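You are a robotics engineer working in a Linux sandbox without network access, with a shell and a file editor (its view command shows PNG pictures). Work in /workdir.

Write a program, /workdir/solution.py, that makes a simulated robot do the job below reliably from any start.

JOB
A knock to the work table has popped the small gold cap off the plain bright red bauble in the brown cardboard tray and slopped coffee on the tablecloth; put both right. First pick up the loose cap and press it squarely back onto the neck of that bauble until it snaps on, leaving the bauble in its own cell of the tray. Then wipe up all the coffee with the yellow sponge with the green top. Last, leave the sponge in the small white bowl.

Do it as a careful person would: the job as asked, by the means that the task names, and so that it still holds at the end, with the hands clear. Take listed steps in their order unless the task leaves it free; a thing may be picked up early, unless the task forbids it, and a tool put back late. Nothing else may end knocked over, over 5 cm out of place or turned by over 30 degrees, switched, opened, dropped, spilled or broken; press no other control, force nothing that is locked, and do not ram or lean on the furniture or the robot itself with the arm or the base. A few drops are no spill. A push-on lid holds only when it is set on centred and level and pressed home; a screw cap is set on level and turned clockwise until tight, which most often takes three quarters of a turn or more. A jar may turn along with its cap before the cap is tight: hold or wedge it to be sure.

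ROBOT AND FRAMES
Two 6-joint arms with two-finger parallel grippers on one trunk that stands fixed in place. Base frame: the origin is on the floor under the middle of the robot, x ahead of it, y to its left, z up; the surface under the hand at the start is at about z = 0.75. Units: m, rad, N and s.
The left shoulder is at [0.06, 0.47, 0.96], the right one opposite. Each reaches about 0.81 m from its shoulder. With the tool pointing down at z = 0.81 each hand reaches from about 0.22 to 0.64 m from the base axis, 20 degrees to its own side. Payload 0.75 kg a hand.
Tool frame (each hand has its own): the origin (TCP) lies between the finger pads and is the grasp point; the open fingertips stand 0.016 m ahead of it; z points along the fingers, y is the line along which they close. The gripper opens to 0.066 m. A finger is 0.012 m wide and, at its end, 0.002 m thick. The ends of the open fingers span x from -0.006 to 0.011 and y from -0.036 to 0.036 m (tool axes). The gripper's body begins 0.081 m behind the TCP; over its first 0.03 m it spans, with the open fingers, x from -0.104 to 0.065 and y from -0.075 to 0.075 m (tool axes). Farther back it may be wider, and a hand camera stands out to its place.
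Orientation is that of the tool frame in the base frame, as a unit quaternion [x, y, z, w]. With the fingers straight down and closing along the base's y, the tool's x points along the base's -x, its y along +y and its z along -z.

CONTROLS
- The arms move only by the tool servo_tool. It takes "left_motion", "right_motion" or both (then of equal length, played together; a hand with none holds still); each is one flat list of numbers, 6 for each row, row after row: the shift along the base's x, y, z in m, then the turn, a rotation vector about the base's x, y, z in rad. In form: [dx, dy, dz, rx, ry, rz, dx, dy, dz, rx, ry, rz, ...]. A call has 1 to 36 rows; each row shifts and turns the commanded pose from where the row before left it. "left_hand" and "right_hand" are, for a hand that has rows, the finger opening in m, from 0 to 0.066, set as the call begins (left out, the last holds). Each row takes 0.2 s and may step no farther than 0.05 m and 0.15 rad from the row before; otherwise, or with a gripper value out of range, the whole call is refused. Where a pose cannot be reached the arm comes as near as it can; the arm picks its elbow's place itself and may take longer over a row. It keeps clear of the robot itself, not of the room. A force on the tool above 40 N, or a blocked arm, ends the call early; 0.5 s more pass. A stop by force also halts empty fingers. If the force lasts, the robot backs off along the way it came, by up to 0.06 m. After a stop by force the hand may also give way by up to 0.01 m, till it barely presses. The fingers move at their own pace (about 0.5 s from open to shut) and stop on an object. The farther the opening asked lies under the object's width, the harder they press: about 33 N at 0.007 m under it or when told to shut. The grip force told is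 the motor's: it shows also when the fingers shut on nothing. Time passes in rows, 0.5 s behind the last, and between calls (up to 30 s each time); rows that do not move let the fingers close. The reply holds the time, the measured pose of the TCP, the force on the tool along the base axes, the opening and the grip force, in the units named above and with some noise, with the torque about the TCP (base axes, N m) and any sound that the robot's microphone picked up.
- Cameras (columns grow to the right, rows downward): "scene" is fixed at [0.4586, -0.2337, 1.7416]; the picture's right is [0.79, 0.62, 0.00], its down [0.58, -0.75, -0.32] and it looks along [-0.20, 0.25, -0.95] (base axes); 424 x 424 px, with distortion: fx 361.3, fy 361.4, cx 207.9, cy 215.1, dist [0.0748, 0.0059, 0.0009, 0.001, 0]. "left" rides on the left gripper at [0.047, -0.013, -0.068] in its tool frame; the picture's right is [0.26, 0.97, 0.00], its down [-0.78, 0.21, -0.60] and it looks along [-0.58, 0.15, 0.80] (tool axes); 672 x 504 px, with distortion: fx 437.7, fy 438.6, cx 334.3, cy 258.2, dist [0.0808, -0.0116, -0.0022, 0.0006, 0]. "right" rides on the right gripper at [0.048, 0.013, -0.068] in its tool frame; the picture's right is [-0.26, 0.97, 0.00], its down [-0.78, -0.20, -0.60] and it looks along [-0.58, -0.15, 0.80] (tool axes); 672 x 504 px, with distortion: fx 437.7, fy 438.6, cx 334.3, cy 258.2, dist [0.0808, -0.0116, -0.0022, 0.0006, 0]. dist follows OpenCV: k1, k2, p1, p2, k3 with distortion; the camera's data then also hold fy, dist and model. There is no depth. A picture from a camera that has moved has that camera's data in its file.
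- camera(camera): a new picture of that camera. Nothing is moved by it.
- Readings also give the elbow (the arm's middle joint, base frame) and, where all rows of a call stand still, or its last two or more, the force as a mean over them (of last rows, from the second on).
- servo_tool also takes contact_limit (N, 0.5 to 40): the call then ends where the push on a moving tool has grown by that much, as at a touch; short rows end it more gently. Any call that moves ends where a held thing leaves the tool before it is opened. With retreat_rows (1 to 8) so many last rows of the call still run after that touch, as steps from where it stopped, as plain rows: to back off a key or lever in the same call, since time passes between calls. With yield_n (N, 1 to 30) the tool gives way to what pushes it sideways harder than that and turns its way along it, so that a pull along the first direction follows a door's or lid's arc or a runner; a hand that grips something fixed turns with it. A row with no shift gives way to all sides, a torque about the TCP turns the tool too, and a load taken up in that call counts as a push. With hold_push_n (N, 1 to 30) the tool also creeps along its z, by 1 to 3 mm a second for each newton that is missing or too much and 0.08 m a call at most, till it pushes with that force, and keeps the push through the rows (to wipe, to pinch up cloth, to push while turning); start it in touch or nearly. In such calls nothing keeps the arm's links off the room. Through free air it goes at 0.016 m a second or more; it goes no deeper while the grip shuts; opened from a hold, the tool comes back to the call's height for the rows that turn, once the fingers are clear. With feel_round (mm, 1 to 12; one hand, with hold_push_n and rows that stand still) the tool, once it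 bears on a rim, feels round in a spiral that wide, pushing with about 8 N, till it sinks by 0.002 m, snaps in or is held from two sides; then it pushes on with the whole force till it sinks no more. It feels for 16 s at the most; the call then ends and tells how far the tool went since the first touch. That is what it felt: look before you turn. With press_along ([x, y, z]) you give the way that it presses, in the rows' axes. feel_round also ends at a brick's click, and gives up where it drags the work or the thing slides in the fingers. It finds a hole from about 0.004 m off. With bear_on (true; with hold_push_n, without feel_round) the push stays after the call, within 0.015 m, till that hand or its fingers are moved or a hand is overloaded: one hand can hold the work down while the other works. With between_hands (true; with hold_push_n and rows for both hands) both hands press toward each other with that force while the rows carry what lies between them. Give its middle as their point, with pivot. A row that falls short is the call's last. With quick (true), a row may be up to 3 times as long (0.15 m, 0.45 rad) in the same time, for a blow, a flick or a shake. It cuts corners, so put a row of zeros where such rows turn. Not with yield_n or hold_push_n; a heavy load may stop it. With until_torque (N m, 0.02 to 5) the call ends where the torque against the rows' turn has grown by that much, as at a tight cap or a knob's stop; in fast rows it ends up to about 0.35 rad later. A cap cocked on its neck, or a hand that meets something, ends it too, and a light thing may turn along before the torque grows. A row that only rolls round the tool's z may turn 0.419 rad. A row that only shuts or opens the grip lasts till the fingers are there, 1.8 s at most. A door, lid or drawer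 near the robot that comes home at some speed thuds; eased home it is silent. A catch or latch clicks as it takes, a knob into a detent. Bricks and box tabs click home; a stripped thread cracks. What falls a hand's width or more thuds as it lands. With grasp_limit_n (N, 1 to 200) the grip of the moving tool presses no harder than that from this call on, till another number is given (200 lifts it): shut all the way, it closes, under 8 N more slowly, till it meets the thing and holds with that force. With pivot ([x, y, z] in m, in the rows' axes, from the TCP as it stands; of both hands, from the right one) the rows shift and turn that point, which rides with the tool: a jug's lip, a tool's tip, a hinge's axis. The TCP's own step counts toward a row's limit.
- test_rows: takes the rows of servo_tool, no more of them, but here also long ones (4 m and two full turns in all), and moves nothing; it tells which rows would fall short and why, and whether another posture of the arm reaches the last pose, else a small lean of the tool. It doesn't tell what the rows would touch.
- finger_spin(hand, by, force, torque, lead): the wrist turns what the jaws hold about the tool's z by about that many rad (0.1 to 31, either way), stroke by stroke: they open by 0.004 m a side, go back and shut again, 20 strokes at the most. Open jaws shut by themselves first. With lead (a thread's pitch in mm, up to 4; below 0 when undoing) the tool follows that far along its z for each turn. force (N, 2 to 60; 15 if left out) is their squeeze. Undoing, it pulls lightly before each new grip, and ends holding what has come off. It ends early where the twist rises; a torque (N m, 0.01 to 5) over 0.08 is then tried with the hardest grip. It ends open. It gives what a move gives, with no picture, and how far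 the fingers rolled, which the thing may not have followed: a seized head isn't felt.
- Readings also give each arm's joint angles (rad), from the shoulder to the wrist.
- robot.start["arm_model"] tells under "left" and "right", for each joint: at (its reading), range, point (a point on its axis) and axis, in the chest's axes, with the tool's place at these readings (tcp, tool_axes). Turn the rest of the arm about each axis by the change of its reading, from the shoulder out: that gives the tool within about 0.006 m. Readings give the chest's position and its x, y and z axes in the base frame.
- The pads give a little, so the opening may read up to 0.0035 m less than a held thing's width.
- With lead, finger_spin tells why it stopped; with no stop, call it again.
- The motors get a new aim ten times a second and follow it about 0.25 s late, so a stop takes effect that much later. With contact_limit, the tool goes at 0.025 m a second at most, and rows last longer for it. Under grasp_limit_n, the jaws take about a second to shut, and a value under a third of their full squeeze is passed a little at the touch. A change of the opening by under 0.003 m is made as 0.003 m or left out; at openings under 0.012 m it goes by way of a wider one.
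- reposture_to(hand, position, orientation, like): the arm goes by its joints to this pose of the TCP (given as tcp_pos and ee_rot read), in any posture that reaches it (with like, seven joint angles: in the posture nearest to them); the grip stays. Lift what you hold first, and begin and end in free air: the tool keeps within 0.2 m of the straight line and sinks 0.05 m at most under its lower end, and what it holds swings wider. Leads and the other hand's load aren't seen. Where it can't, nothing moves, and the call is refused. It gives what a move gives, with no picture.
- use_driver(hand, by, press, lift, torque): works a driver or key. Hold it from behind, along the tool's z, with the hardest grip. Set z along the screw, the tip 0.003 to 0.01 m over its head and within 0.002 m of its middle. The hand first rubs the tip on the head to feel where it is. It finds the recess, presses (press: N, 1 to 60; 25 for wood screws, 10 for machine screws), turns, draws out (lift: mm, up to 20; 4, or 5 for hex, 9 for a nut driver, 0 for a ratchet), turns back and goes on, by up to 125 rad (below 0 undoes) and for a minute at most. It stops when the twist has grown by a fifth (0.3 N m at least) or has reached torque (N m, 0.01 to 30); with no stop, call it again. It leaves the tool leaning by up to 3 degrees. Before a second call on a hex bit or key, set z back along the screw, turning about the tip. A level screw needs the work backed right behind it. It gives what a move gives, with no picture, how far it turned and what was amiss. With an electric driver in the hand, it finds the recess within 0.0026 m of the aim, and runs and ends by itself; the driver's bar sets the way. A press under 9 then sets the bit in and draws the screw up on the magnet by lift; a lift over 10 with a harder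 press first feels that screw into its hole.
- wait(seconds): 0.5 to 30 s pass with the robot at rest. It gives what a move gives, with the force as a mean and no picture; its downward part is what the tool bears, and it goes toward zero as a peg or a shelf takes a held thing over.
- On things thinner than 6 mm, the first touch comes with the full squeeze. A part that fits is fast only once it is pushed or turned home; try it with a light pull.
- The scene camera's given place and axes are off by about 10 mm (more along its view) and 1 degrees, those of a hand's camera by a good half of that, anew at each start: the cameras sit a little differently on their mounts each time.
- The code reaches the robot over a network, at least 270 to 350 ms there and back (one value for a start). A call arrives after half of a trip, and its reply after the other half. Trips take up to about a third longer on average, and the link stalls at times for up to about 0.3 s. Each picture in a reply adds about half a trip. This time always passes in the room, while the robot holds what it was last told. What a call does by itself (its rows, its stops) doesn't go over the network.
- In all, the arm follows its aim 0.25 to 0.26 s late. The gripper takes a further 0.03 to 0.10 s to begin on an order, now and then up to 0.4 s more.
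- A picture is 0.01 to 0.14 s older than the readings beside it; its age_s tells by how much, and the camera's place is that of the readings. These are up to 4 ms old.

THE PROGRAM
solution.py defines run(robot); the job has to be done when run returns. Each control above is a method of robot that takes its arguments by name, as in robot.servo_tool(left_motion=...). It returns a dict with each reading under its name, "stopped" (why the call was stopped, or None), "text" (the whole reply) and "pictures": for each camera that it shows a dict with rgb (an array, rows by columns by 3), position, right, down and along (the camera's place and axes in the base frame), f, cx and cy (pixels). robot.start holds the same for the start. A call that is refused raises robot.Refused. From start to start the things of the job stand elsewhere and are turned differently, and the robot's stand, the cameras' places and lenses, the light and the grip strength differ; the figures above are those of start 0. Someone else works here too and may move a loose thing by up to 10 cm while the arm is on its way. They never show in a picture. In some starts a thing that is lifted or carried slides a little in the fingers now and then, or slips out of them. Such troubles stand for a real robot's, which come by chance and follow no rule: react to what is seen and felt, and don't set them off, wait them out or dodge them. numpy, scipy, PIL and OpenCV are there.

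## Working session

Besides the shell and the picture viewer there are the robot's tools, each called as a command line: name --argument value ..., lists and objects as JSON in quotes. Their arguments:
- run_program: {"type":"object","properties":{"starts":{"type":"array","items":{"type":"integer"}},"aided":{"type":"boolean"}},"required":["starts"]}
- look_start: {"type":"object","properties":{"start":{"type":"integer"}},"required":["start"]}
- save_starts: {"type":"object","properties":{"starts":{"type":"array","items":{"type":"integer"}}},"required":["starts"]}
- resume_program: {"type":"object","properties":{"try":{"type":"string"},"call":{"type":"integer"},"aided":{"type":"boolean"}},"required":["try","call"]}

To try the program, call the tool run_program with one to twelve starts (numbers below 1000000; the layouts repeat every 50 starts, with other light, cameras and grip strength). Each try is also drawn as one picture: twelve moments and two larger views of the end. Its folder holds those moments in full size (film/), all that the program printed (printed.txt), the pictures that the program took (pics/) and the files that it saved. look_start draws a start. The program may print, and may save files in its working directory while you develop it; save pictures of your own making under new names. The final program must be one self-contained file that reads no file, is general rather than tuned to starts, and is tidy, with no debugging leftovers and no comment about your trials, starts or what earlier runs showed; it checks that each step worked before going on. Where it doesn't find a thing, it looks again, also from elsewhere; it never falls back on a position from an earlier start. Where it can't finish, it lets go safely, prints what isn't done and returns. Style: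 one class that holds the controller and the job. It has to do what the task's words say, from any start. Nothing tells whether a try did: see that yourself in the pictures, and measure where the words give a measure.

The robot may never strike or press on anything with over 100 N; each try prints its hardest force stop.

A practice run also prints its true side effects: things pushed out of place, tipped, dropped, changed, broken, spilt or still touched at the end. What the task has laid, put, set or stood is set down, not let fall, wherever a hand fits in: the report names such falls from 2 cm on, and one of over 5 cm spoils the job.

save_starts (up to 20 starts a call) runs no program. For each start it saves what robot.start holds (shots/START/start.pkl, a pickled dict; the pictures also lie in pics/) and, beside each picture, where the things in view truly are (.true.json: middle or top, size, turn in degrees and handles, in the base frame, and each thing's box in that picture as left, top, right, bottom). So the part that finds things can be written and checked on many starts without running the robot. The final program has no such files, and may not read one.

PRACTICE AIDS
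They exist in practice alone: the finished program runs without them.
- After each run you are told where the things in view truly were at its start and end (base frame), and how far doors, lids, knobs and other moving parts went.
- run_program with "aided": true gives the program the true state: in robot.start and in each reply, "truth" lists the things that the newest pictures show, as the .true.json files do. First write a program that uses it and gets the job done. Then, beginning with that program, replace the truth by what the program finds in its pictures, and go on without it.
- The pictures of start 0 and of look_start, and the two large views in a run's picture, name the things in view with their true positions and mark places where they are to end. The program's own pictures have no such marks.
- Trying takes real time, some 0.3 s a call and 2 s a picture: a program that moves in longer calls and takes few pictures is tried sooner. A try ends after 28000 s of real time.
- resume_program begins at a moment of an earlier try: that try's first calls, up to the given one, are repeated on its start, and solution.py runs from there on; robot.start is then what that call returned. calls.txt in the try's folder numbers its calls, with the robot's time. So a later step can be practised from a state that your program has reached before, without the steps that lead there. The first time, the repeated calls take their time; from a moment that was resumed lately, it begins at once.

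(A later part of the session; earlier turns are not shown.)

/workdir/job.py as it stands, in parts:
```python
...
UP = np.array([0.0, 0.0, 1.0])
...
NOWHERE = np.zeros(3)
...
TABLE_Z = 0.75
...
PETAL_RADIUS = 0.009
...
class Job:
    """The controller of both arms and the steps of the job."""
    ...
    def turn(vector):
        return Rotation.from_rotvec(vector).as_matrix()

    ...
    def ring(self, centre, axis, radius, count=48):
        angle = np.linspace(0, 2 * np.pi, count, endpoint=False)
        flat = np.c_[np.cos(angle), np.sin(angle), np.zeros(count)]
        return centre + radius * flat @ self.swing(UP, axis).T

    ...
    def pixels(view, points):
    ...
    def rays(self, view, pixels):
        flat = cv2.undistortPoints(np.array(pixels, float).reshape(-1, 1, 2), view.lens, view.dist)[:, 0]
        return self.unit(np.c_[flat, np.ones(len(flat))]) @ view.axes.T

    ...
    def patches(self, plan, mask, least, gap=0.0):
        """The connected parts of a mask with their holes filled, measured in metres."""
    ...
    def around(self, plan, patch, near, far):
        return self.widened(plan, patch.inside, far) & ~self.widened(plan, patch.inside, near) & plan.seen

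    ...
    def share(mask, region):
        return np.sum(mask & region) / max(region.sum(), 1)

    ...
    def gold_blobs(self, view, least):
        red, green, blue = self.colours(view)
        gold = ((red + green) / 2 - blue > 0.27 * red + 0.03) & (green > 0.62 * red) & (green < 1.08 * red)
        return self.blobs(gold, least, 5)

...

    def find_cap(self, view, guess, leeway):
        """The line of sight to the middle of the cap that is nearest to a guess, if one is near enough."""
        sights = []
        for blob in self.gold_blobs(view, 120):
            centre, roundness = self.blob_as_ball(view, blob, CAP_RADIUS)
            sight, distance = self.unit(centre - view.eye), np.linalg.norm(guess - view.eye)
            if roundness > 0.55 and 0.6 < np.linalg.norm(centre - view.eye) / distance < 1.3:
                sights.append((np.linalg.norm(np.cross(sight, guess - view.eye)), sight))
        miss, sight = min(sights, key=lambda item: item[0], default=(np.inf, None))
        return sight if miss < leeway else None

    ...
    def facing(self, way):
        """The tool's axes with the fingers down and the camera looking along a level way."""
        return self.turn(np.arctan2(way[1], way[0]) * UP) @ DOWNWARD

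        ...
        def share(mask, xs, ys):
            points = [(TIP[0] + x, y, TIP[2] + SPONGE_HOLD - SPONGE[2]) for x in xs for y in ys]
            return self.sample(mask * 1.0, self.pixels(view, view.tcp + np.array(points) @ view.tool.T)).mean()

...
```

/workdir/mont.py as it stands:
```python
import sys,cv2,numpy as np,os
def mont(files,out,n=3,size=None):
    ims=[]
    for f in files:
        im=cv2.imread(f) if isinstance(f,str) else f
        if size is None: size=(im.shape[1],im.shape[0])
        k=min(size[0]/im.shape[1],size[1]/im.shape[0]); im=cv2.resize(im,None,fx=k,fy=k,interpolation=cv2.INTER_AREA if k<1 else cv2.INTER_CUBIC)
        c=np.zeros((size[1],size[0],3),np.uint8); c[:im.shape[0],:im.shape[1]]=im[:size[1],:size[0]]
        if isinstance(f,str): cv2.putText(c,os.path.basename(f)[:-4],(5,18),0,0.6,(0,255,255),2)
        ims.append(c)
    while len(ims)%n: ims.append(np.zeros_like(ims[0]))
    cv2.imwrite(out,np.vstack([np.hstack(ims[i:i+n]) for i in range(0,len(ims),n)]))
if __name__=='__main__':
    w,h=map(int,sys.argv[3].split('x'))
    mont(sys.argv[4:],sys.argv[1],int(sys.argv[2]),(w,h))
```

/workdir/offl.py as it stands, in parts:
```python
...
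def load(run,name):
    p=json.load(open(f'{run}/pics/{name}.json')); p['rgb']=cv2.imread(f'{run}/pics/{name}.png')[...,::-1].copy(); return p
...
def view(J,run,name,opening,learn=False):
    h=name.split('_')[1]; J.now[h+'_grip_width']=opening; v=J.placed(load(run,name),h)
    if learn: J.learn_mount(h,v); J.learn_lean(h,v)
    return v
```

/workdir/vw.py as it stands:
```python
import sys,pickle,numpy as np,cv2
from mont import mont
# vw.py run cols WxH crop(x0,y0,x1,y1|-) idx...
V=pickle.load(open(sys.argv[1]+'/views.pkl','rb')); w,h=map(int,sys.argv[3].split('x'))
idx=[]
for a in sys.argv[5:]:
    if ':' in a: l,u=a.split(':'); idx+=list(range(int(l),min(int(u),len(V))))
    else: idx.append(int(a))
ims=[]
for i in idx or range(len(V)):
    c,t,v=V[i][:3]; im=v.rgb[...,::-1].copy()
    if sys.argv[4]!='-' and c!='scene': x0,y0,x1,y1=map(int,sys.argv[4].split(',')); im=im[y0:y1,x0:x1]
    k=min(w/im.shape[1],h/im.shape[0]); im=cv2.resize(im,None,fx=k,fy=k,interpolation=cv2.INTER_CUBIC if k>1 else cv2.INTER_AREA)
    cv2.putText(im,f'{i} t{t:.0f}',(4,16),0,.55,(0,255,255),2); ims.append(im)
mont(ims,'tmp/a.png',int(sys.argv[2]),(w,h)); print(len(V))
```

run_program --starts '[300,301,302,303,304]' --aided true

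```text
start 300: the program ran to its end; ended at 106 s after 43 calls; force stops 0; side effects: plain bauble/cap tipped; sponge was laid on the spill, not wiped over it; picture: runs/070_start300/film.png
truly, at the start (base frame, m): plain bauble middle [0.424, 0.328, 0.786], turned -90.0 degrees; sponge middle [0.34, -0.234, 0.766]; weighing bowl middle [0.496, -0.226, 0.774], turned 166.0 degrees; bauble cap middle [0.424, 0.256, 0.823], turned -90.0 degrees; bauble cap middle [0.424, 0.184, 0.823], turned -90.0 degrees; bauble cap middle [0.496, 0.256, 0.823], turned -90.0 degrees; bauble cap middle [0.496, 0.328, 0.823], turned -90.0 degrees; bauble cap middle [0.496, 0.184, 0.823], turned -90.0 degrees; plain bauble middle [0.424, 0.256, 0.786], turned -90.0 degrees; plain bauble middle [0.424, 0.184, 0.786], turned -90.0 degrees; bauble cap middle [0.424, 0.112, 0.823], turned -90.0 degrees; plain bauble middle [0.496, 0.256, 0.786], turned -90.0 degrees; plain bauble middle [0.496, 0.328, 0.786], turned -90.0 degrees; plain bauble middle [0.496, 0.184, 0.786], turned -90.0 degrees; bauble tray middle [0.46, 0.22, 0.764], turned -90.0 degrees; plain bauble middle [0.424, 0.112, 0.786], turned -90.0 degrees
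truly, at the end (base frame, m): plain bauble middle [0.424, 0.328, 0.786], turned -90.0 degrees; sponge middle [0.34, -0.234, 0.766]; weighing bowl middle [0.496, -0.226, 0.774], turned 166.0 degrees; bauble cap middle [0.385, 0.458, 0.756], turned -49.0 degrees; plain bauble middle [0.496, 0.328, 0.786], turned -90.0 degrees; bauble cap middle [0.496, 0.328, 0.823], turned -90.0 degrees; plain bauble middle [0.424, 0.256, 0.786], turned -90.0 degrees; bauble cap middle [0.424, 0.256, 0.823], turned -90.0 degrees; plain bauble middle [0.496, 0.256, 0.786], turned -90.0 degrees; bauble cap middle [0.496, 0.256, 0.823], turned -90.0 degrees; bauble tray middle [0.46, 0.22, 0.764], turned -90.0 degrees; clear acrylic blank middle [0.595, 0.285, 0.751], turned -90.0 degrees; plain bauble middle [0.424, 0.184, 0.786], turned -90.0 degrees; bauble cap middle [0.424, 0.184, 0.823], turned -90.0 degrees; plain bauble middle [0.496, 0.184, 0.786], turned -90.0 degrees; bauble cap middle [0.496, 0.184, 0.823], turned -90.0 degrees
truly, parts that move: kitchen scale tare button slides from 0 (shut) to 2 (open) mm: -0 at the start, -0 to -0 on the way, -0 at the end; turntable switch slides from 0 (shut) to 14 (open) mm: 0 at the start, 0 to 0 on the way, 0 at the end; heat press switch slides from 0 (shut) to 14 (open) mm: 0 at the start, 0 to 0 on the way, 0 at the end

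start 301: the program ran to its end; ended at 103 s after 41 calls; force stops 0; side effects: plain bauble/cap tipped; sponge was laid on the spill, not wiped over it; picture: runs/070_start301/film.png
truly, at the start (base frame, m): plain bauble middle [0.324, 0.278, 0.786], turned -90.0 degrees; sponge middle [0.263, -0.196, 0.766]; weighing bowl middle [0.414, -0.275, 0.774], turned -98.0 degrees; bauble cap middle [0.324, 0.134, 0.823], turned -90.0 degrees; bauble cap middle [0.324, 0.206, 0.823], turned -90.0 degrees; bauble cap middle [0.396, 0.134, 0.823], turned -90.0 degrees; bauble cap middle [0.396, 0.206, 0.823], turned -90.0 degrees; bauble cap middle [0.324, 0.062, 0.823], turned -90.0 degrees; plain bauble middle [0.324, 0.134, 0.786], turned -90.0 degrees; plain bauble middle [0.324, 0.206, 0.786], turned -90.0 degrees; bauble cap middle [0.396, 0.278, 0.823], turned -90.0 degrees; plain bauble middle [0.396, 0.134, 0.786], turned -90.0 degrees; plain bauble middle [0.396, 0.206, 0.786], turned -90.0 degrees; plain bauble middle [0.324, 0.062, 0.786], turned -90.0 degrees; bauble tray middle [0.36, 0.17, 0.764], turned -90.0 degrees; plain bauble middle [0.396, 0.278, 0.786], turned -90.0 degrees
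truly, at the end (base frame, m): plain bauble middle [0.324, 0.278, 0.786], turned -90.0 degrees; sponge middle [0.263, -0.196, 0.766]; weighing bowl middle [0.414, -0.275, 0.774], turned -98.0 degrees; bauble cap middle [0.279, 0.377, 0.762], turned -61.0 degrees; plain bauble middle [0.396, 0.278, 0.786], turned -90.0 degrees; bauble cap middle [0.396, 0.278, 0.823], turned -90.0 degrees; plain bauble middle [0.324, 0.206, 0.786], turned -90.0 degrees; bauble cap middle [0.324, 0.206, 0.823], turned -90.0 degrees; plain bauble middle [0.396, 0.206, 0.786], turned -90.0 degrees; bauble cap middle [0.396, 0.206, 0.823], turned -90.0 degrees; bauble tray middle [0.36, 0.17, 0.764], turned -90.0 degrees; white print blank middle [0.495, 0.46, 0.751], turned -90.0 degrees; plain bauble middle [0.324, 0.134, 0.786], turned -90.0 degrees; bauble cap middle [0.324, 0.134, 0.823], turned -90.0 degrees; clear acrylic blank middle [0.495, 0.235, 0.751], turned -90.0 degrees; plain bauble middle [0.396, 0.134, 0.786], turned -90.0 degrees
truly, parts that move: kitchen scale tare button slides from 0 (shut) to 2 (open) mm: -0 at the start, -0 to -0 on the way, -0 at the end; engraver switch slides from 0 (shut) to 14 (open) mm: 0 at the start, 0 to 0 on the way, 0 at the end; start key slides from 0 (shut) to 2 (open) mm: -0 at the start, -0 to -0 on the way, -0 at the end; cash box lid turns from 0 (shut) to 105 (open) degrees: -0 at the start, -0 to -0 on the way, -0 at the end; turntable switch slides from 0 (shut) to 14 (open) mm: 0 at the start, 0 to 0 on the way, 0 at the end

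start 302: the program ran to its end; ended at 147 s after 75 calls; force stops 0; side effects: sponge was laid on the spill, not wiped over it; picture: runs/070_start302/film.png
truly, at the start (base frame, m): plain bauble middle [0.424, 0.228, 0.786], turned -90.0 degrees; sponge middle [0.343, -0.307, 0.766]; weighing bowl middle [0.51, -0.3, 0.774], turned -90.0 degrees; bauble cap middle [0.424, 0.084, 0.823], turned -90.0 degrees; bauble cap middle [0.424, 0.012, 0.823], turned -90.0 degrees; bauble cap middle [0.424, 0.156, 0.823], turned -90.0 degrees; plain bauble middle [0.424, 0.084, 0.786], turned -90.0 degrees; bauble cap middle [0.496, 0.084, 0.823], turned -90.0 degrees; plain bauble middle [0.424, 0.012, 0.786], turned -90.0 degrees; plain bauble middle [0.424, 0.156, 0.786], turned -90.0 degrees; bauble cap middle [0.496, 0.156, 0.823], turned -90.0 degrees; bauble cap middle [0.34, -0.03, 0.759], turned -90.0 degrees; plain bauble middle [0.496, 0.084, 0.786], turned -90.0 degrees; bauble tray middle [0.46, 0.12, 0.764], turned -90.0 degrees; plain bauble middle [0.496, 0.156, 0.786], turned -90.0 degrees; bauble cap middle [0.496, 0.228, 0.823], turned -90.0 degrees
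truly, at the end (base frame, m): sponge middle [0.343, -0.307, 0.766]; weighing bowl middle [0.51, -0.3, 0.774], turned -90.0 degrees; plain bauble middle [0.496, 0.228, 0.786], turned -90.0 degrees; bauble cap middle [0.38, 0.369, 0.759], turned -111.0 degrees; plain bauble middle [0.496, 0.156, 0.786], turned -90.0 degrees; bauble cap middle [0.424, 0.084, 0.823], turned -90.0 degrees; plain bauble middle [0.424, 0.084, 0.786], turned -90.0 degrees; bauble tray middle [0.46, 0.12, 0.764], turned -90.0 degrees; bauble cap middle [0.496, 0.084, 0.823], turned -90.0 degrees; plain bauble middle [0.496, 0.084, 0.786], turned -90.0 degrees; bauble cap middle [0.424, 0.012, 0.823], turned -90.0 degrees; clear acrylic blank middle [0.595, 0.185, 0.751], turned -90.0 degrees; plain bauble middle [0.424, 0.012, 0.786], turned -90.0 degrees; white print blank middle [0.595, 0.41, 0.751], turned -90.0 degrees; turntable switch middle [0.578, 0.057, 0.767], slid to 0.0 (shut 0.0, open 0.014); turntable plate middle [0.66, 0.05, 0.792], turned to 0.0 degrees (shut 0.0, open 360.0)
truly, parts that move: kitchen scale tare button slides from 0 (shut) to 2 (open) mm: -0 at the start, -0 to -0 on the way, -0 at the end; turntable switch slides from 0 (shut) to 14 (open) mm: 0 at the start, 0 to 0 on the way, 0 at the end; heat press switch slides from 0 (shut) to 14 (open) mm: 0 at the start, 0 to 0 on the way, 0 at the end; turntable plate turns from 0 (shut) to 360 (open) degrees: 0 at the start, 0 to 0 on the way, 0 at the end
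CRASH RuntimeError('the cap was not found')

start 303: the program ran to its end; ended at 286 s after 117 calls; force stops 0; side effects: sponge was laid on the spill, not wiped over it; picture: runs/070_start303/film.png
truly, at the start (base frame, m): plain bauble middle [0.374, 0.278, 0.786], turned -90.0 degrees; sponge middle [0.33, -0.394, 0.766]; weighing bowl middle [0.463, -0.268, 0.774], turned -166.0 degrees; bauble cap middle [0.374, 0.062, 0.823], turned -90.0 degrees; bauble cap middle [0.374, 0.134, 0.823], turned -90.0 degrees; plain bauble middle [0.374, 0.062, 0.786], turned -90.0 degrees; bauble cap middle [0.374, 0.206, 0.823], turned -90.0 degrees; bauble cap middle [0.446, 0.134, 0.823], turned -90.0 degrees; plain bauble middle [0.374, 0.134, 0.786], turned -90.0 degrees; bauble cap middle [0.29, 0.02, 0.759], turned -90.0 degrees; bauble cap middle [0.446, 0.206, 0.823], turned -90.0 degrees; plain bauble middle [0.374, 0.206, 0.786], turned -90.0 degrees; plain bauble middle [0.446, 0.134, 0.786], turned -90.0 degrees; bauble tray middle [0.41, 0.17, 0.764], turned -90.0 degrees; plain bauble middle [0.446, 0.206, 0.786], turned -90.0 degrees; bauble cap middle [0.446, 0.278, 0.823], turned -90.0 degrees
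truly, at the end (base frame, m): plain bauble middle [0.374, 0.278, 0.786], turned -90.0 degrees; sponge middle [0.33, -0.394, 0.766]; weighing bowl middle [0.463, -0.268, 0.774], turned -166.0 degrees; bauble cap middle [0.303, 0.433, 0.759], turned -106.0 degrees; plain bauble middle [0.446, 0.278, 0.786], turned -90.0 degrees; bauble cap middle [0.446, 0.278, 0.823], turned -90.0 degrees; plain bauble middle [0.374, 0.206, 0.786], turned -90.0 degrees; bauble cap middle [0.374, 0.206, 0.823], turned -90.0 degrees; white print blank middle [0.545, 0.46, 0.751], turned -90.0 degrees; plain bauble middle [0.446, 0.206, 0.786], turned -90.0 degrees; bauble cap middle [0.446, 0.206, 0.823], turned -90.0 degrees; heat press switch middle [0.534, 0.577, 0.771], slid to 0.0 (shut 0.0, open 0.014); bauble tray middle [0.41, 0.17, 0.764], turned -90.0 degrees; plain bauble middle [0.374, 0.134, 0.786], turned -90.0 degrees; bauble cap middle [0.374, 0.134, 0.823], turned -90.0 degrees; clear acrylic blank middle [0.545, 0.235, 0.751], turned -90.0 degrees
truly, parts that move: kitchen scale tare button slides from 0 (shut) to 2 (open) mm: -0 at the start, -0 to -0 on the way, -0 at the end; heat press switch slides from 0 (shut) to 14 (open) mm: 0 at the start, 0 to 0 on the way, 0 at the end; engraver switch slides from 0 (shut) to 14 (open) mm: 0 at the start, 0 to 0 on the way, 0 at the end; turntable switch slides from 0 (shut) to 14 (open) mm: 0 at the start, 0 to 0 on the way, 0 at the end

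start 304: the program ran to its end; ended at 273 s after 114 calls; force stops 0; side effects: sponge was laid on the spill, not wiped over it; picture: runs/070_start304/film.png
truly, at the start (base frame, m): plain bauble middle [0.374, 0.278, 0.786], turned -90.0 degrees; sponge middle [0.301, -0.216, 0.766]; weighing bowl middle [0.412, -0.337, 0.774], turned -7.0 degrees; bauble cap middle [0.374, 0.134, 0.823], turned -90.0 degrees; bauble cap middle [0.374, 0.062, 0.823], turned -90.0 degrees; bauble cap middle [0.374, 0.206, 0.823], turned -90.0 degrees; plain bauble middle [0.374, 0.134, 0.786], turned -90.0 degrees; plain bauble middle [0.374, 0.062, 0.786], turned -90.0 degrees; bauble cap middle [0.446, 0.134, 0.823], turned -90.0 degrees; plain bauble middle [0.374, 0.206, 0.786], turned -90.0 degrees; bauble cap middle [0.29, 0.02, 0.759], turned -90.0 degrees; bauble cap middle [0.446, 0.206, 0.823], turned -90.0 degrees; plain bauble middle [0.446, 0.134, 0.786], turned -90.0 degrees; bauble tray middle [0.41, 0.17, 0.764], turned -90.0 degrees; plain bauble middle [0.446, 0.206, 0.786], turned -90.0 degrees; bauble cap middle [0.446, 0.278, 0.823], turned -90.0 degrees
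truly, at the end (base frame, m): plain bauble middle [0.374, 0.278, 0.786], turned -90.0 degrees; sponge middle [0.301, -0.216, 0.766]; weighing bowl middle [0.412, -0.337, 0.774], turned -7.0 degrees; bauble cap middle [0.294, 0.408, 0.759], turned -21.0 degrees; plain bauble middle [0.446, 0.278, 0.786], turned -90.0 degrees; bauble cap middle [0.446, 0.278, 0.823], turned -90.0 degrees; plain bauble middle [0.374, 0.206, 0.786], turned -90.0 degrees; bauble cap middle [0.374, 0.206, 0.823], turned -90.0 degrees; plain bauble middle [0.446, 0.206, 0.786], turned -90.0 degrees; bauble cap middle [0.446, 0.206, 0.823], turned -90.0 degrees; white print blank middle [0.545, 0.46, 0.751], turned -90.0 degrees; bauble tray middle [0.41, 0.17, 0.764], turned -90.0 degrees; plain bauble middle [0.374, 0.134, 0.786], turned -90.0 degrees; bauble cap middle [0.374, 0.134, 0.823], turned -90.0 degrees; clear acrylic blank middle [0.545, 0.235, 0.751], turned -90.0 degrees; plain bauble middle [0.446, 0.134, 0.786], turned -90.0 degrees
truly, parts that move: engraver switch slides from 0 (shut) to 14 (open) mm: 0 at the start, 0 to 0 on the way, 0 at the end; turntable switch slides from 0 (shut) to 14 (open) mm: 0 at the start, 0 to 0 on the way, 0 at the end; heat press switch slides from 0 (shut) to 14 (open) mm: 0 at the start, 0 to 0 on the way, 0 at the end
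```

```bash
cd /workdir; for s in 300 301 302 303 304; do grep -E 'DROP' runs/070_start$s/log.txt | cut -c1-190; done; grep -A30 DROP runs/070_start300/log.txt | grep look | cut -c1-110;  grep -A30 DROP runs/070_start301/log.txt | grep look | cut -c1-110; grep -E 'spot_cap|locate|look' runs/070_start302/log.txt | sed -n '9,30p' | cut -c1-170; python - <<'E'
import pickle,cv2,numpy as np
from mont import mont
from job import *
J=Job.__new__(Job); ims=[]
for s in (300,301,303):
    V=pickle.load(open(f'runs/070_start{s}/views.pkl','rb'))
    for c,t,v in V[-7:-1]:
        cap=[x for x in v.truth if 'cap' in x['name'] and x['centre'][2]<.8][0]
        x,y=J.pixels(v,cap['centre']).astype(int); im=np.pad(v.rgb,((80,80),(80,80),(0,0)))[y+15:y+145,x+15:x+145,::-1].copy(); ims.append(im)
mont(ims,'tmp/a.png',6,(270,270))
E
```

```text
t70 DROP [{'name': 'bauble cap', 'centre': [0.385, 0.458, 0.756], 'size': [0.016, 0.016, 0.019], 'yaw': -49.0, 'tilt': 118, 'foot_top_z': [0.742, 0.77]}]
t66 DROP [{'name': 'bauble cap', 'centre': [0.279, 0.377, 0.762], 'size': [0.016, 0.016, 0.019], 'yaw': -61.0, 'tilt': 51, 'foot_top_z': [0.75, 0.774]}]
t64 DROP [{'name': 'bauble cap', 'centre': [0.38, 0.369, 0.759], 'size': [0.016, 0.016, 0.019], 'yaw': -111.0, 'tilt': 0, 'foot_top_z': [0.75, 0.769]}]
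t72 DROP [{'name': 'bauble cap', 'centre': [0.319, 0.435, 0.759], 'size': [0.016, 0.016, 0.019], 'yaw': -55.0, 'tilt': 0, 'foot_top_z': [0.75, 0.769]}]
t162 DROP [{'name': 'bauble cap', 'centre': [0.306, 0.436, 0.759], 'size': [0.016, 0.016, 0.019], 'yaw': -76.0, 'tilt': 0, 'foot_top_z': [0.75, 0.769]}]
t249 DROP [{'name': 'bauble cap', 'centre': [0.303, 0.433, 0.759], 'size': [0.016, 0.016, 0.019], 'yaw': -106.0, 'tilt': 0, 'foot_top_z': [0.75, 0.769]}]
t66 DROP [{'name': 'bauble cap', 'centre': [0.3, 0.401, 0.759], 'size': [0.016, 0.016, 0.019], 'yaw': -32.0, 'tilt': 0, 'foot_top_z': [0.75, 0.769]}]
t147 DROP [{'name': 'bauble cap', 'centre': [0.295, 0.399, 0.759], 'size': [0.016, 0.016, 0.019], 'yaw': -30.0, 'tilt': 0, 'foot_top_z': [0.75, 0.769]}]
t236 DROP [{'name': 'bauble cap', 'centre': [0.294, 0.408, 0.759], 'size': [0.016, 0.016, 0.019], 'yaw': -21.0, 'tilt': 0, 'foot_top_z': [0.75, 0.769]}]
t73   look 6 left [('plain ba', [0.424, 0.328, 0.786], 0, -90.0), ('sponge', [0.34, -0.234, 0.766], None, None
t77   look 7 left [('plain ba', [0.424, 0.328, 0.786], 0, -90.0), ('sponge', [0.34, -0.234, 0.766], None, None
t79   look 8 left [('plain ba', [0.424, 0.328, 0.786], 0, -90.0), ('sponge', [0.34, -0.234, 0.766], None, None
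t83   look 9 left [('plain ba', [0.424, 0.328, 0.786], 0, -90.0), ('sponge', [0.34, -0.234, 0.766], None, None
t89   look 10 left [('plain ba', [0.424, 0.328, 0.786], 0, -90.0), ('sponge', [0.34, -0.234, 0.766], None, Non
t96   look 11 left [('plain ba', [0.424, 0.328, 0.786], 0, -90.0), ('sponge', [0.34, -0.234, 0.766], None, Non
t106   look 12 left [('plain ba', [0.424, 0.328, 0.786], 0, -90.0), ('sponge', [0.34, -0.234, 0.766], None, No
t69   look 6 left [('plain ba', [0.324, 0.278, 0.786], 0, -90.0), ('sponge', [0.263, -0.196, 0.766], None, Non
t73   look 7 left [('plain ba', [0.324, 0.278, 0.786], 0, -90.0), ('sponge', [0.263, -0.196, 0.766], None, Non
t75   look 8 left [('plain ba', [0.324, 0.278, 0.786], 0, -90.0), ('sponge', [0.263, -0.196, 0.766], None, Non
t79   look 9 left [('plain ba', [0.324, 0.278, 0.786], 0, -90.0), ('sponge', [0.263, -0.196, 0.766], None, Non
t85   look 10 left [('plain ba', [0.324, 0.278, 0.786], 0, -90.0), ('sponge', [0.263, -0.196, 0.766], None, No
t92   look 11 left [('plain ba', [0.324, 0.278, 0.786], 0, -90.0), ('sponge', [0.263, -0.196, 0.766], None, No
t102   look 12 left [('plain ba', [0.324, 0.278, 0.786], 0, -90.0), ('sponge', [0.263, -0.196, 0.766], None, N
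t34   look 4 left [('plain ba', [0.424, 0.228, 0.786], 0, -90.0), ('sponge', [0.343, -0.307, 0.766], None, None), ('bauble c', [0.34, -0.03, 0.759], 0, -90.0)]
t64   look 5 left [('plain ba', [0.424, 0.228, 0.786], 0, -90.0), ('sponge', [0.343, -0.307, 0.766], None, None), ('bauble c', [0.38, 0.369, 0.759], 0, -111.0)]
t66   look 6 left [('plain ba', [0.424, 0.228, 0.786], 0, -90.0), ('sponge', [0.343, -0.307, 0.766], None, None), ('bauble c', [0.38, 0.369, 0.759], 0, -111.0)]
t68   look 7 left [('plain ba', [0.424, 0.228, 0.786], 0, -90.0), ('sponge', [0.343, -0.307, 0.766], None, None), ('bauble c', [0.38, 0.369, 0.759], 0, -111.0)]
t70   look 8 left [('plain ba', [0.424, 0.228, 0.786], 0, -90.0), ('sponge', [0.343, -0.307, 0.766], None, None), ('bauble c', [0.38, 0.369, 0.759], 0, -111.0)]
t72   look 9 left [('plain ba', [0.424, 0.228, 0.786], 0, -90.0), ('sponge', [0.343, -0.307, 0.766], None, None), ('bauble c', [0.38, 0.369, 0.759], 0, -111.0)]
t78   look 10 left [('plain ba', [0.424, 0.228, 0.786], 0, -90.0), ('sponge', [0.343, -0.307, 0.766], None, None), ('bauble c', [0.38, 0.369, 0.759], 0, -111.0)]
t84   look 11 left [('plain ba', [0.424, 0.228, 0.786], 0, -90.0), ('sponge', [0.343, -0.307, 0.766], None, None), ('bauble c', [0.38, 0.369, 0.759], 0, -111.0)]
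t94   look 12 left [('plain ba', [0.424, 0.228, 0.786], 0, -90.0), ('sponge', [0.343, -0.307, 0.766], None, None), ('bauble c', [0.38, 0.369, 0.759], 0, -111.0)]
t97 > locate (left spot_cap cap [380. 369. 750.])
t101   look 13 left [('plain ba', [0.424, 0.228, 0.786], 0, -90.0), ('sponge', [0.343, -0.307, 0.766], None, None), ('bauble c', [0.38, 0.369, 0.759], 0, -111.0)]
t101 spot_cap ()
t106   look 14 scene 
t106 spot_cap ()
t111   look 15 scene 
t111 spot_cap ()
t117   look 16 left [('plain ba', [0.424, 0.228, 0.786], 0, -90.0), ('sponge', [0.343, -0.307, 0.766], None, None)]
t117 spot_cap ()
t121   look 17 left [('plain ba', [0.424, 0.228, 0.786], 0, -90.0), ('sponge', [0.343, -0.307, 0.766], None, None)]
t121 spot_cap ()
t127   look 18 left [('plain ba', [0.424, 0.228, 0.786], 0, -90.0), ('sponge', [0.343, -0.307, 0.766], None, None)]
t127 spot_cap ()
```

View /workdir/tmp/a.png

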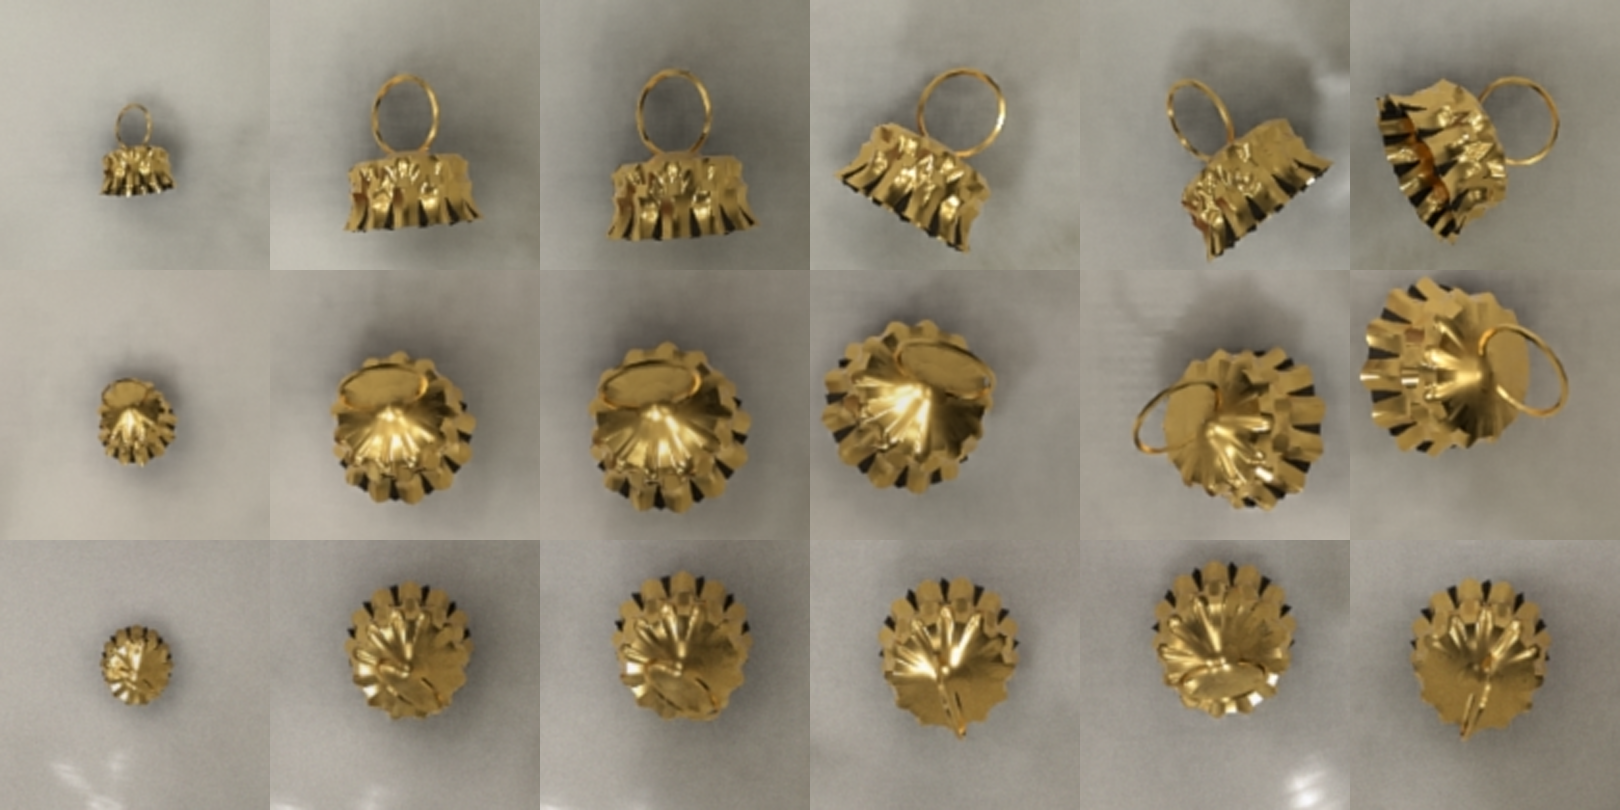

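```bash
cd /workdir; python vw.py runs/070_start302 3 560x424 - 13 14 7; cat > t_sc.py <<'E'
import pickle,sys
from job import *
J=Job.__new__(Job); J.ball=np.array([.42,.22,.78])
def dbg(view):
    plan = J.plan(view, TABLE_Z + 0.005, 0.0015)
    yellow = (plan.red + plan.green) / 2 - plan.blue
    gold = (yellow > 0.2 * plan.red + 0.03) & (plan.green > 0.62 * plan.red)
    cap=[x for x in view.truth if 'cap' in x['name'] and x['centre'][2]<.8]
    if not cap: return print('not in view')
    for p in J.patches(plan, gold, 0.00003, 0.003):
        if np.linalg.norm((p.centre-cap[0]['centre'])[:2])<.04:
            print('  len %.4f area %.5f'%(p.length,p.area),[round(J.share(plan.cloth,J.around(plan,p,*b)),2) for b in ((0.005, 0.012), (0.022, 0.034))],np.percentile((yellow - (plan.red - plan.green))[p.inside], 75).round(2))
for s,idx in ((302,(5,6,13,14)),(300,(5,6)),(301,(5,6))):
    V=pickle.load(open(f'runs/070_start{s}/views.pkl','rb'))
    for i in idx: print(s,i,V[i][0]); dbg(V[i][2])
E
python t_sc.py
```

```text
23
302 5 left
302 6 left
302 13 left
302 14 scene
not in view
300 5 left
  len 0.0181 area 0.00019 [np.float64(1.0), np.float64(1.0)] 0.21
300 6 left
  len 0.0176 area 0.00018 [np.float64(1.0), np.float64(1.0)] 0.22
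301 5 left
  len 0.0206 area 0.00029 [np.float64(1.0), np.float64(1.0)] 0.22
301 6 left
  len 0.0195 area 0.00029 [np.float64(1.0), np.float64(1.0)] 0.22
```

View /workdir/tmp/a.png

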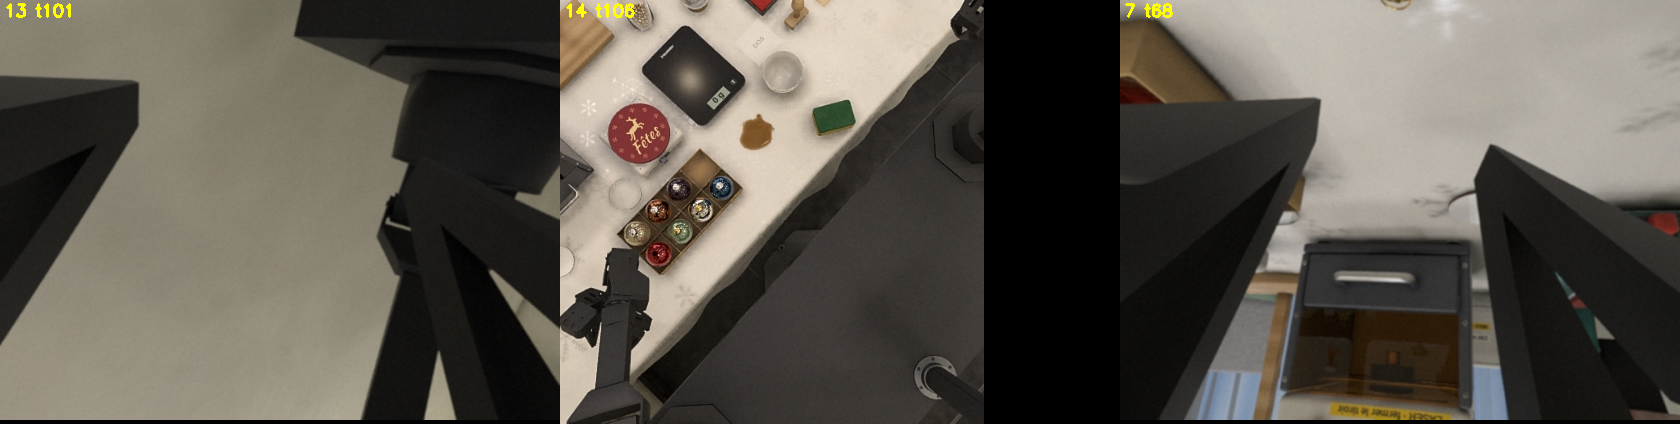

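```bash
cd /workdir; awk '$1>="t40"' runs/070_start302/log.txt | grep -E '^t([4-9][0-9]|1[01][0-9]) +(\. l|find_vert)' | cut -c1-200 | sed -n 1,32p
```

```text
t41    . l [343.4 -18.  750.3] F [-1.3  3.6 -1.4] w 39.9 g 0 q [59 62 45  2 78 58]  
t43    . l [343.9 -18.6 751.1] F [  6.7 -11.5  -1.2] w 39.9 g 0 q [59 61 45  2 78 58]  
t45    . l [343.9 -18.9 751.7] F [ 12.  -16.4  -1.8] w 39.9 g 0 q [59 61 45  2 78 58]  
t48    . l [343.8 -18.8 751.5] F [  6.8 -11.7   0.2] w 14.6 g 34 q [59 61 45  2 78 58]  
t55    . l [386.5 363.8 827.5] F [-5.5  3.  -5.3] w 14.6 g 33 q [ 18  14 116   0  54  18]  
t58    . l [370.6 372.4 825.2] F [10.6 -6.  -4.8] w 14.6 g 33 q [ 16  -2 148  41   3 -44] left hand out of reach, approached as far as the arm can: row 10 (row 10: the arm can't take that pose from th
t60    . l [370.6 372.3 825.3] F [10.4 -5.6 -3.7] w 39.8 g 0 q [ 16  -2 148  43   3 -46]  
t61    . l [370.4 374.4 825.1] F [10.5 -7.1 -6.3] w 39.8 g 0 q [ 16  -2 148  43   3 -46] left hand out of reach, approached as far as the arm can: row 1 (row 1: the arm can't take that pose from this 
t63    . l [370.3 375.2 825. ] F [ 9.1 -5.2 -6.1] w 65.6 g 0 q [ 15  -2 148  43   4 -46]  
t64    . l [369.2 375.3 824.5] F [11.3 -2.3 -3.1] w 65.6 g 0 q [ 15  -2 149  45   3 -48] left hand out of reach, approached as far as the arm can: row 1 (row 1: the arm can't take that pose from this 
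t64 find_vertical {up=[ -5.2 101.6 994.8] doubt=0.002941}
t66    . l [369.3 376.3 824.3] F [ 9.4 -3.2 -1.7] w 65.6 g 0 q [ 15  -2 149  50   3 -54] left hand out of reach, approached as far as the arm can: row 1 (row 1: the arm can't take that pose from this 
t66 find_vertical {up=[  -3.5    2.2 1000. ] doubt=0.002935}
t68    . l [370.2 375.3 825.2] F [ 9.  -1.6 -2.2] w 39.8 g 0 q [ 15  -2 149  66   3 -70] left hand out of reach, approached as far as the arm can: row 1 (row 1: the arm can't take that pose from this 
t70    . l [369.5 375.9 824.5] F [10.9 -3.3 -2.5] w 39.8 g 0 q [ 15  -2 149  66   3 -70] left hand out of reach, approached as far as the arm can: row 1 (row 1: the arm can't take that pose from this 
t72    . l [369.6 376.2 824.7] F [10.1 -6.  -2.6] w 39.8 g 0 q [ 15  -2 149  68   3 -72] left hand out of reach, approached as far as the arm can: row 1 (row 1: the arm can't take that pose from this 
t78    . l [364.  369.9 826.2] F [ 7.7 -0.1 -3.2] w 39.8 g 0 q [  -7   21  122   46   66 -134]  
t84    . l [359.5 365.  875.6] F [10.8  3.2 -8.3] w 39.8 g 0 q [ -15   31  116   56   93 -164]  
t94    . l [360.7 386.7 878. ] F [ 0.8  0.1 -2.3] w 39.8 g 0 q [ 40  37  98 -39 106 121]  
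t97    . l [360.6 386.7 878.2] F [ 1.1 -0.1 -1.9] w 65.6 g 0 q [ 40  37  98 -39 106 121]  
```

```bash
cd /workdir
python - <<'E'
s=open('src/30_close.py').read()
print(s[s.index('    def find_cap'):][:900])
E
cat > t_pose.py <<'E'
import pickle,glob,re,os
from job import *
np.set_printoptions(precision=1,suppress=True)
class K(Job):
    def cap_posture(self, view, guess):
        spot = self.pixels(view, guess)
        blob = min(self.gold_blobs(view, 120), key=lambda blob: np.linalg.norm(blob.mean(0) - spot))
        sides = self.ring(NOWHERE, UP, 1.0, 32)[:, :2]
        def on_level(pixel):
            sight = self.rays(view, pixel)[0]
            return view.eye + sight * (guess[2] - view.eye[2]) / sight[2]
        middle, fits = on_level(blob.mean(0)), []
        for way in self.ring(NOWHERE, UP, 1.0, 48):
            for tilt in (0.0, .9, 1.57, 2.06):
                frame = self.turn(tilt * np.cross(UP, way))
                axis = frame @ UP
                points = np.vstack([self.ring(middle - 0.006 * axis, axis, PETAL_RADIUS), self.ring(middle + 0.003 * axis, axis, 0.0073),
                                    self.ring(middle + 0.0095 * axis, frame @ way, 0.005)])
                misfit = (blob @ sides.T).max(0) - (self.pixels(view, points) @ sides.T).max(0)
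                shift = 2 * misfit @ sides / len(sides)
                fits.append((np.std(misfit - sides @ shift), tilt, way, on_level(self.pixels(view, middle) + shift), misfit.mean()))
        return [min((f for f in fits if f[1]==t),key=lambda f:f[0]) for t in (0.0,.9,1.57,2.06)]
J=K.__new__(K)
for s in (300,301,303,304):
    V=pickle.load(open(f'runs/070_start{s}/views.pkl','rb'))
    for c,t,v in V[-8:]:
        cap=[x for x in v.truth if 'cap' in x['name'] and x['centre'][2]<.8][0]
        F=J.cap_posture(v,np.r_[cap['centre'][:2],.757]); b=min(F,key=lambda f:f[0])
        print(s,cap['tilt'],'cost',np.array([f[0] for f in F]),'best',b[1],'az',np.degrees(np.arctan2(b[2][1],b[2][0])).round(),'pos',(b[3]-cap['centre'])*1e3,'size %.1f'%b[4])
E
python t_pose.py
```

```text
    def find_cap(self, view, guess, leeway):
        """The line of sight to the middle of the cap that is nearest to a guess, if one is near enough."""
        sights = []
        for blob in self.gold_blobs(view, 120):
            centre, roundness = self.blob_as_ball(view, blob, CAP_RADIUS)
            sight, distance = self.unit(centre - view.eye), np.linalg.norm(guess - view.eye)
            if roundness > 0.55 and 0.6 < np.linalg.norm(centre - view.eye) / distance < 1.3:
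                sights.append((np.linalg.norm(np.cross(sight, guess - view.eye)), sight))
        miss, sight = min(sights, key=lambda item: item[0], default=(np.inf, None))
        return sight if miss < leeway else None


300 118 cost [2.8 1.8 2.6 2. ] best 0.9 az -75.0 pos [6.9 2.9 1. ] size -5.5
300 118 cost [2.8 1.8 2.5 2. ] best 0.9 az 120.0 pos [7.7 2.7 1. ] size -5.0
300 118 cost [5.2 2.9 3.8 3.1] best 0.9 az -83.0 pos [7.  2.4 1. ] size -6.8
300 118 cost [5.8 3.3 3.5 3. ] best 2.06 az 68.0 pos [7.6 3.7 1. ] size -3.6
300 118 cost [5.2 4.8 2.8 1.1] best 2.06 az -158.0 pos [4.7 2.5 1. ] size -0.6
300 118 cost [5.5 5.1 3.8 2.6] best 2.06 az -165.0 pos [6.5 1.3 1. ] size -2.7
300 118 cost [4.7 3.2 2.4 1.6] best 2.06 az -165.0 pos [3.4 1.7 1. ] size 0.3
300 118 cost [5.2 4.4 3.1 1.7] best 2.06 az -158.0 pos [6.6 0.2 1. ] size -0.4
301 51 cost [1.  0.3 2.2 1.5] best 0.9 az -150.0 pos [ 4.8  0.6 -5. ] size -0.3
301 51 cost [0.8 0.4 2.3 1.4] best 0.9 az -150.0 pos [ 4.1 -0.1 -5. ] size -0.4
301 51 cost [1.2 0.6 4.2 1.4] best 0.9 az -158.0 pos [ 4.2 -0.1 -5. ] size 2.0
301 51 cost [1.4 0.6 4.6 1.4] best 0.9 az -150.0 pos [ 4.4 -0.4 -5. ] size 2.5
301 51 cost [1.8 0.6 4.3 1.3] best 0.9 az -150.0 pos [ 3.9 -0.9 -5. ] size 2.4
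301 51 cost [4.6 1.  4.  2.1] best 0.9 az -150.0 pos [ 5.2 -0.8 -5. ] size 1.1
301 51 cost [5.5 1.2 3.9 2.1] best 0.9 az -150.0 pos [ 3.  -1.5 -5. ] size 1.6
301 51 cost [4.8 2.6 3.1 2.1] best 2.06 az -105.0 pos [ 5.2 -1.8 -5. ] size 1.8
303 0 cost [0.3 1.5 2.9 1.7] best 0.0 az 0.0 pos [ 0.3 -0.5 -2. ] size -1.1
303 0 cost [0.3 1.  2.5 1.3] best 0.0 az 120.0 pos [-0.7 -0.1 -2. ] size -1.2
303 0 cost [0.6 1.4 3.9 1.4] best 0.0 az 0.0 pos [-1.3  0.2 -2. ] size -1.1
303 0 cost [0.6 1.2 3.9 1.3] best 0.0 az 0.0 pos [-1.4  0.5 -2. ] size -1.2
303 0 cost [0.8 1.7 3.5 1.3] best 0.0 az 45.0 pos [-0.2  0.2 -2. ] size -1.1
303 0 cost [0.6 1.4 4.4 1.6] best 0.0 az 135.0 pos [-1.7  1.5 -2. ] size -1.3
303 0 cost [0.7 1.5 3.7 1.3] best 0.0 az 82.0 pos [ 1.   0.3 -2. ] size -0.9
303 0 cost [0.7 1.7 4.5 1.6] best 0.0 az 142.0 pos [-1.2  2.8 -2. ] size -1.0
304 0 cost [0.2 1.4 2.7 1.5] best 0.0 az 0.0 pos [ 1.   5.9 -2. ] size -0.9
304 0 cost [0.4 1.2 2.6 1.3] best 0.0 az 0.0 pos [-2.1  7.1 -2. ] size -1.2
304 0 cost [0.6 1.6 3.9 1.3] best 0.0 az 60.0 pos [-1.5  2.1 -2. ] size -0.9
304 0 cost [0.7 1.7 4.3 1.4] best 0.0 az 53.0 pos [-1.3  1.2 -2. ] size -0.9
304 0 cost [0.6 1.3 4.3 1.3] best 0.0 az 45.0 pos [-0.6  0.3 -2. ] size -1.1
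304 0 cost [0.7 1.9 4.9 1.9] best 0.0 az 0.0 pos [-1.5  2.4 -2. ] size -1.0
304 0 cost [0.5 1.3 4.2 1.4] best 0.0 az 75.0 pos [ 0.9 -0.2 -2. ] size -0.9
304 0 cost [0.7 1.9 4.7 1.8] best 0.0 az -98.0 pos [-0.6  3.5 -2. ] size -1.0
```

```bash
cd /workdir && ls && ls src && wc -l src/*.py && cat build.sh && cat devx.py | head -50
```

```text
an1.py
an2.py
an3.py
an4.py
an5.py
an6.py
base.py
build.sh
callof.py
crop.py
dev.py
devall.py
devbase.py
devcap.py
devprobe.py
devres.py
devres2.py
devrun.py
devsp.py
devtouch.py
devx.py
final_v1.py
final_v2.py
final_v3.py
fing1.py
fing2.py
geo.py
job.py
kin.py
lg.sh
main.py
mont.py
offl.py
over.py
pics
runs
seq.py
sheet.py
sheet2.py
shots
solution.py
src
src_v2
start0
t1.py
t10.py
t11.py
t12.py
t13.py
t14.py
t15.py
t16.py
t17.py
t18.py
t19.py
t2.py
t20.py
t21.py
t22.py
t23.py
t24.py
t25.py
t26.py
t27.py
t28.py
t29.py
t3.py
t30.py
t31.py
t4.py
t5.py
t6.py
t7.py
t8.py
t9.py
t_cling.py
t_cof.py
t_cof2.py
t_dnew.py
t_dnew2.py
t_dset.py
t_dview.py
t_filled.py
t_lean.py
t_loop.py
t_near.py
t_neck.py
t_neck2.py
t_pose.py
t_put.py
t_reach.py
t_sc.py
t_slide.py
t_slide2.py
t_str.py
t_touch.py
t_touch2.py
t_touch3.py
t_vis.py
t_w.py
tab.py
tmp
vw.py
00_head.py
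05_init.py
10_geom.py
15_arm.py
20_calib.py
25_plan.py
30_close.py
32_held.py
34_sponge_fit.py
38_seek.py
40_cap.py
50_sponge.py
   59 src/00_head.py
   48 src/05_init.py
   88 src/10_geom.py
  194 src/15_arm.py
  130 src/20_calib.py
  148 src/25_plan.py
  150 src/30_close.py
   45 src/32_held.py
   67 src/34_sponge_fit.py
   86 src/38_seek.py
  232 src/40_cap.py
  335 src/50_sponge.py
 1582 total
#!/bin/bash
cd /workdir; cat src/*.py > job.py; if [ -n "$1" ]; then cat job.py $1 > solution.py; fi
def drive(J,robot):
    h='left'; J.ball=J.spot_bauble(J.survey())[0].centre
    rng=np.random.default_rng(int(J.ball[0]*1e4))
    for k in range(3):
        held=J.take_cap(h)
        if held is None: continue
        p=J.bare_spot(h,J.ball+[-.05,.15,0],.09)
        J.travel(h,p+.07*UP)
        ax=J.turn(UP*rng.uniform(-1.2,1.2))@J.turn([0,-rng.uniform(.7,1.0),0])@DOWNWARD
        J.move(h,p+.07*UP,ax); J.let_go(h,.04); J.move(h,p+.13*UP,DOWNWARD); J.grip(h,OPEN)
        v=J.look_down_at(h,p)
        c=[t for t in v.truth if 'cap' in t['name'] and t['centre'][2]<.8]
        J.say('DROP',c)
        if not c: return
        c=c[0]; f=np.array(c['centre'])*[1,1,0]+TABLE_Z*UP; J.cap=f
        J.look_down_at(h,f)
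        for z,yaw in ((.04,0),(.025,0),(.025,.7),(.025,-.7),(.025,1.4),(.025,-1.4)):
            J.move(h,f+z*UP,J.turn(UP*yaw)@DOWNWARD,left_hand=.04); J.look(h)
        if c['tilt']>20: return
```

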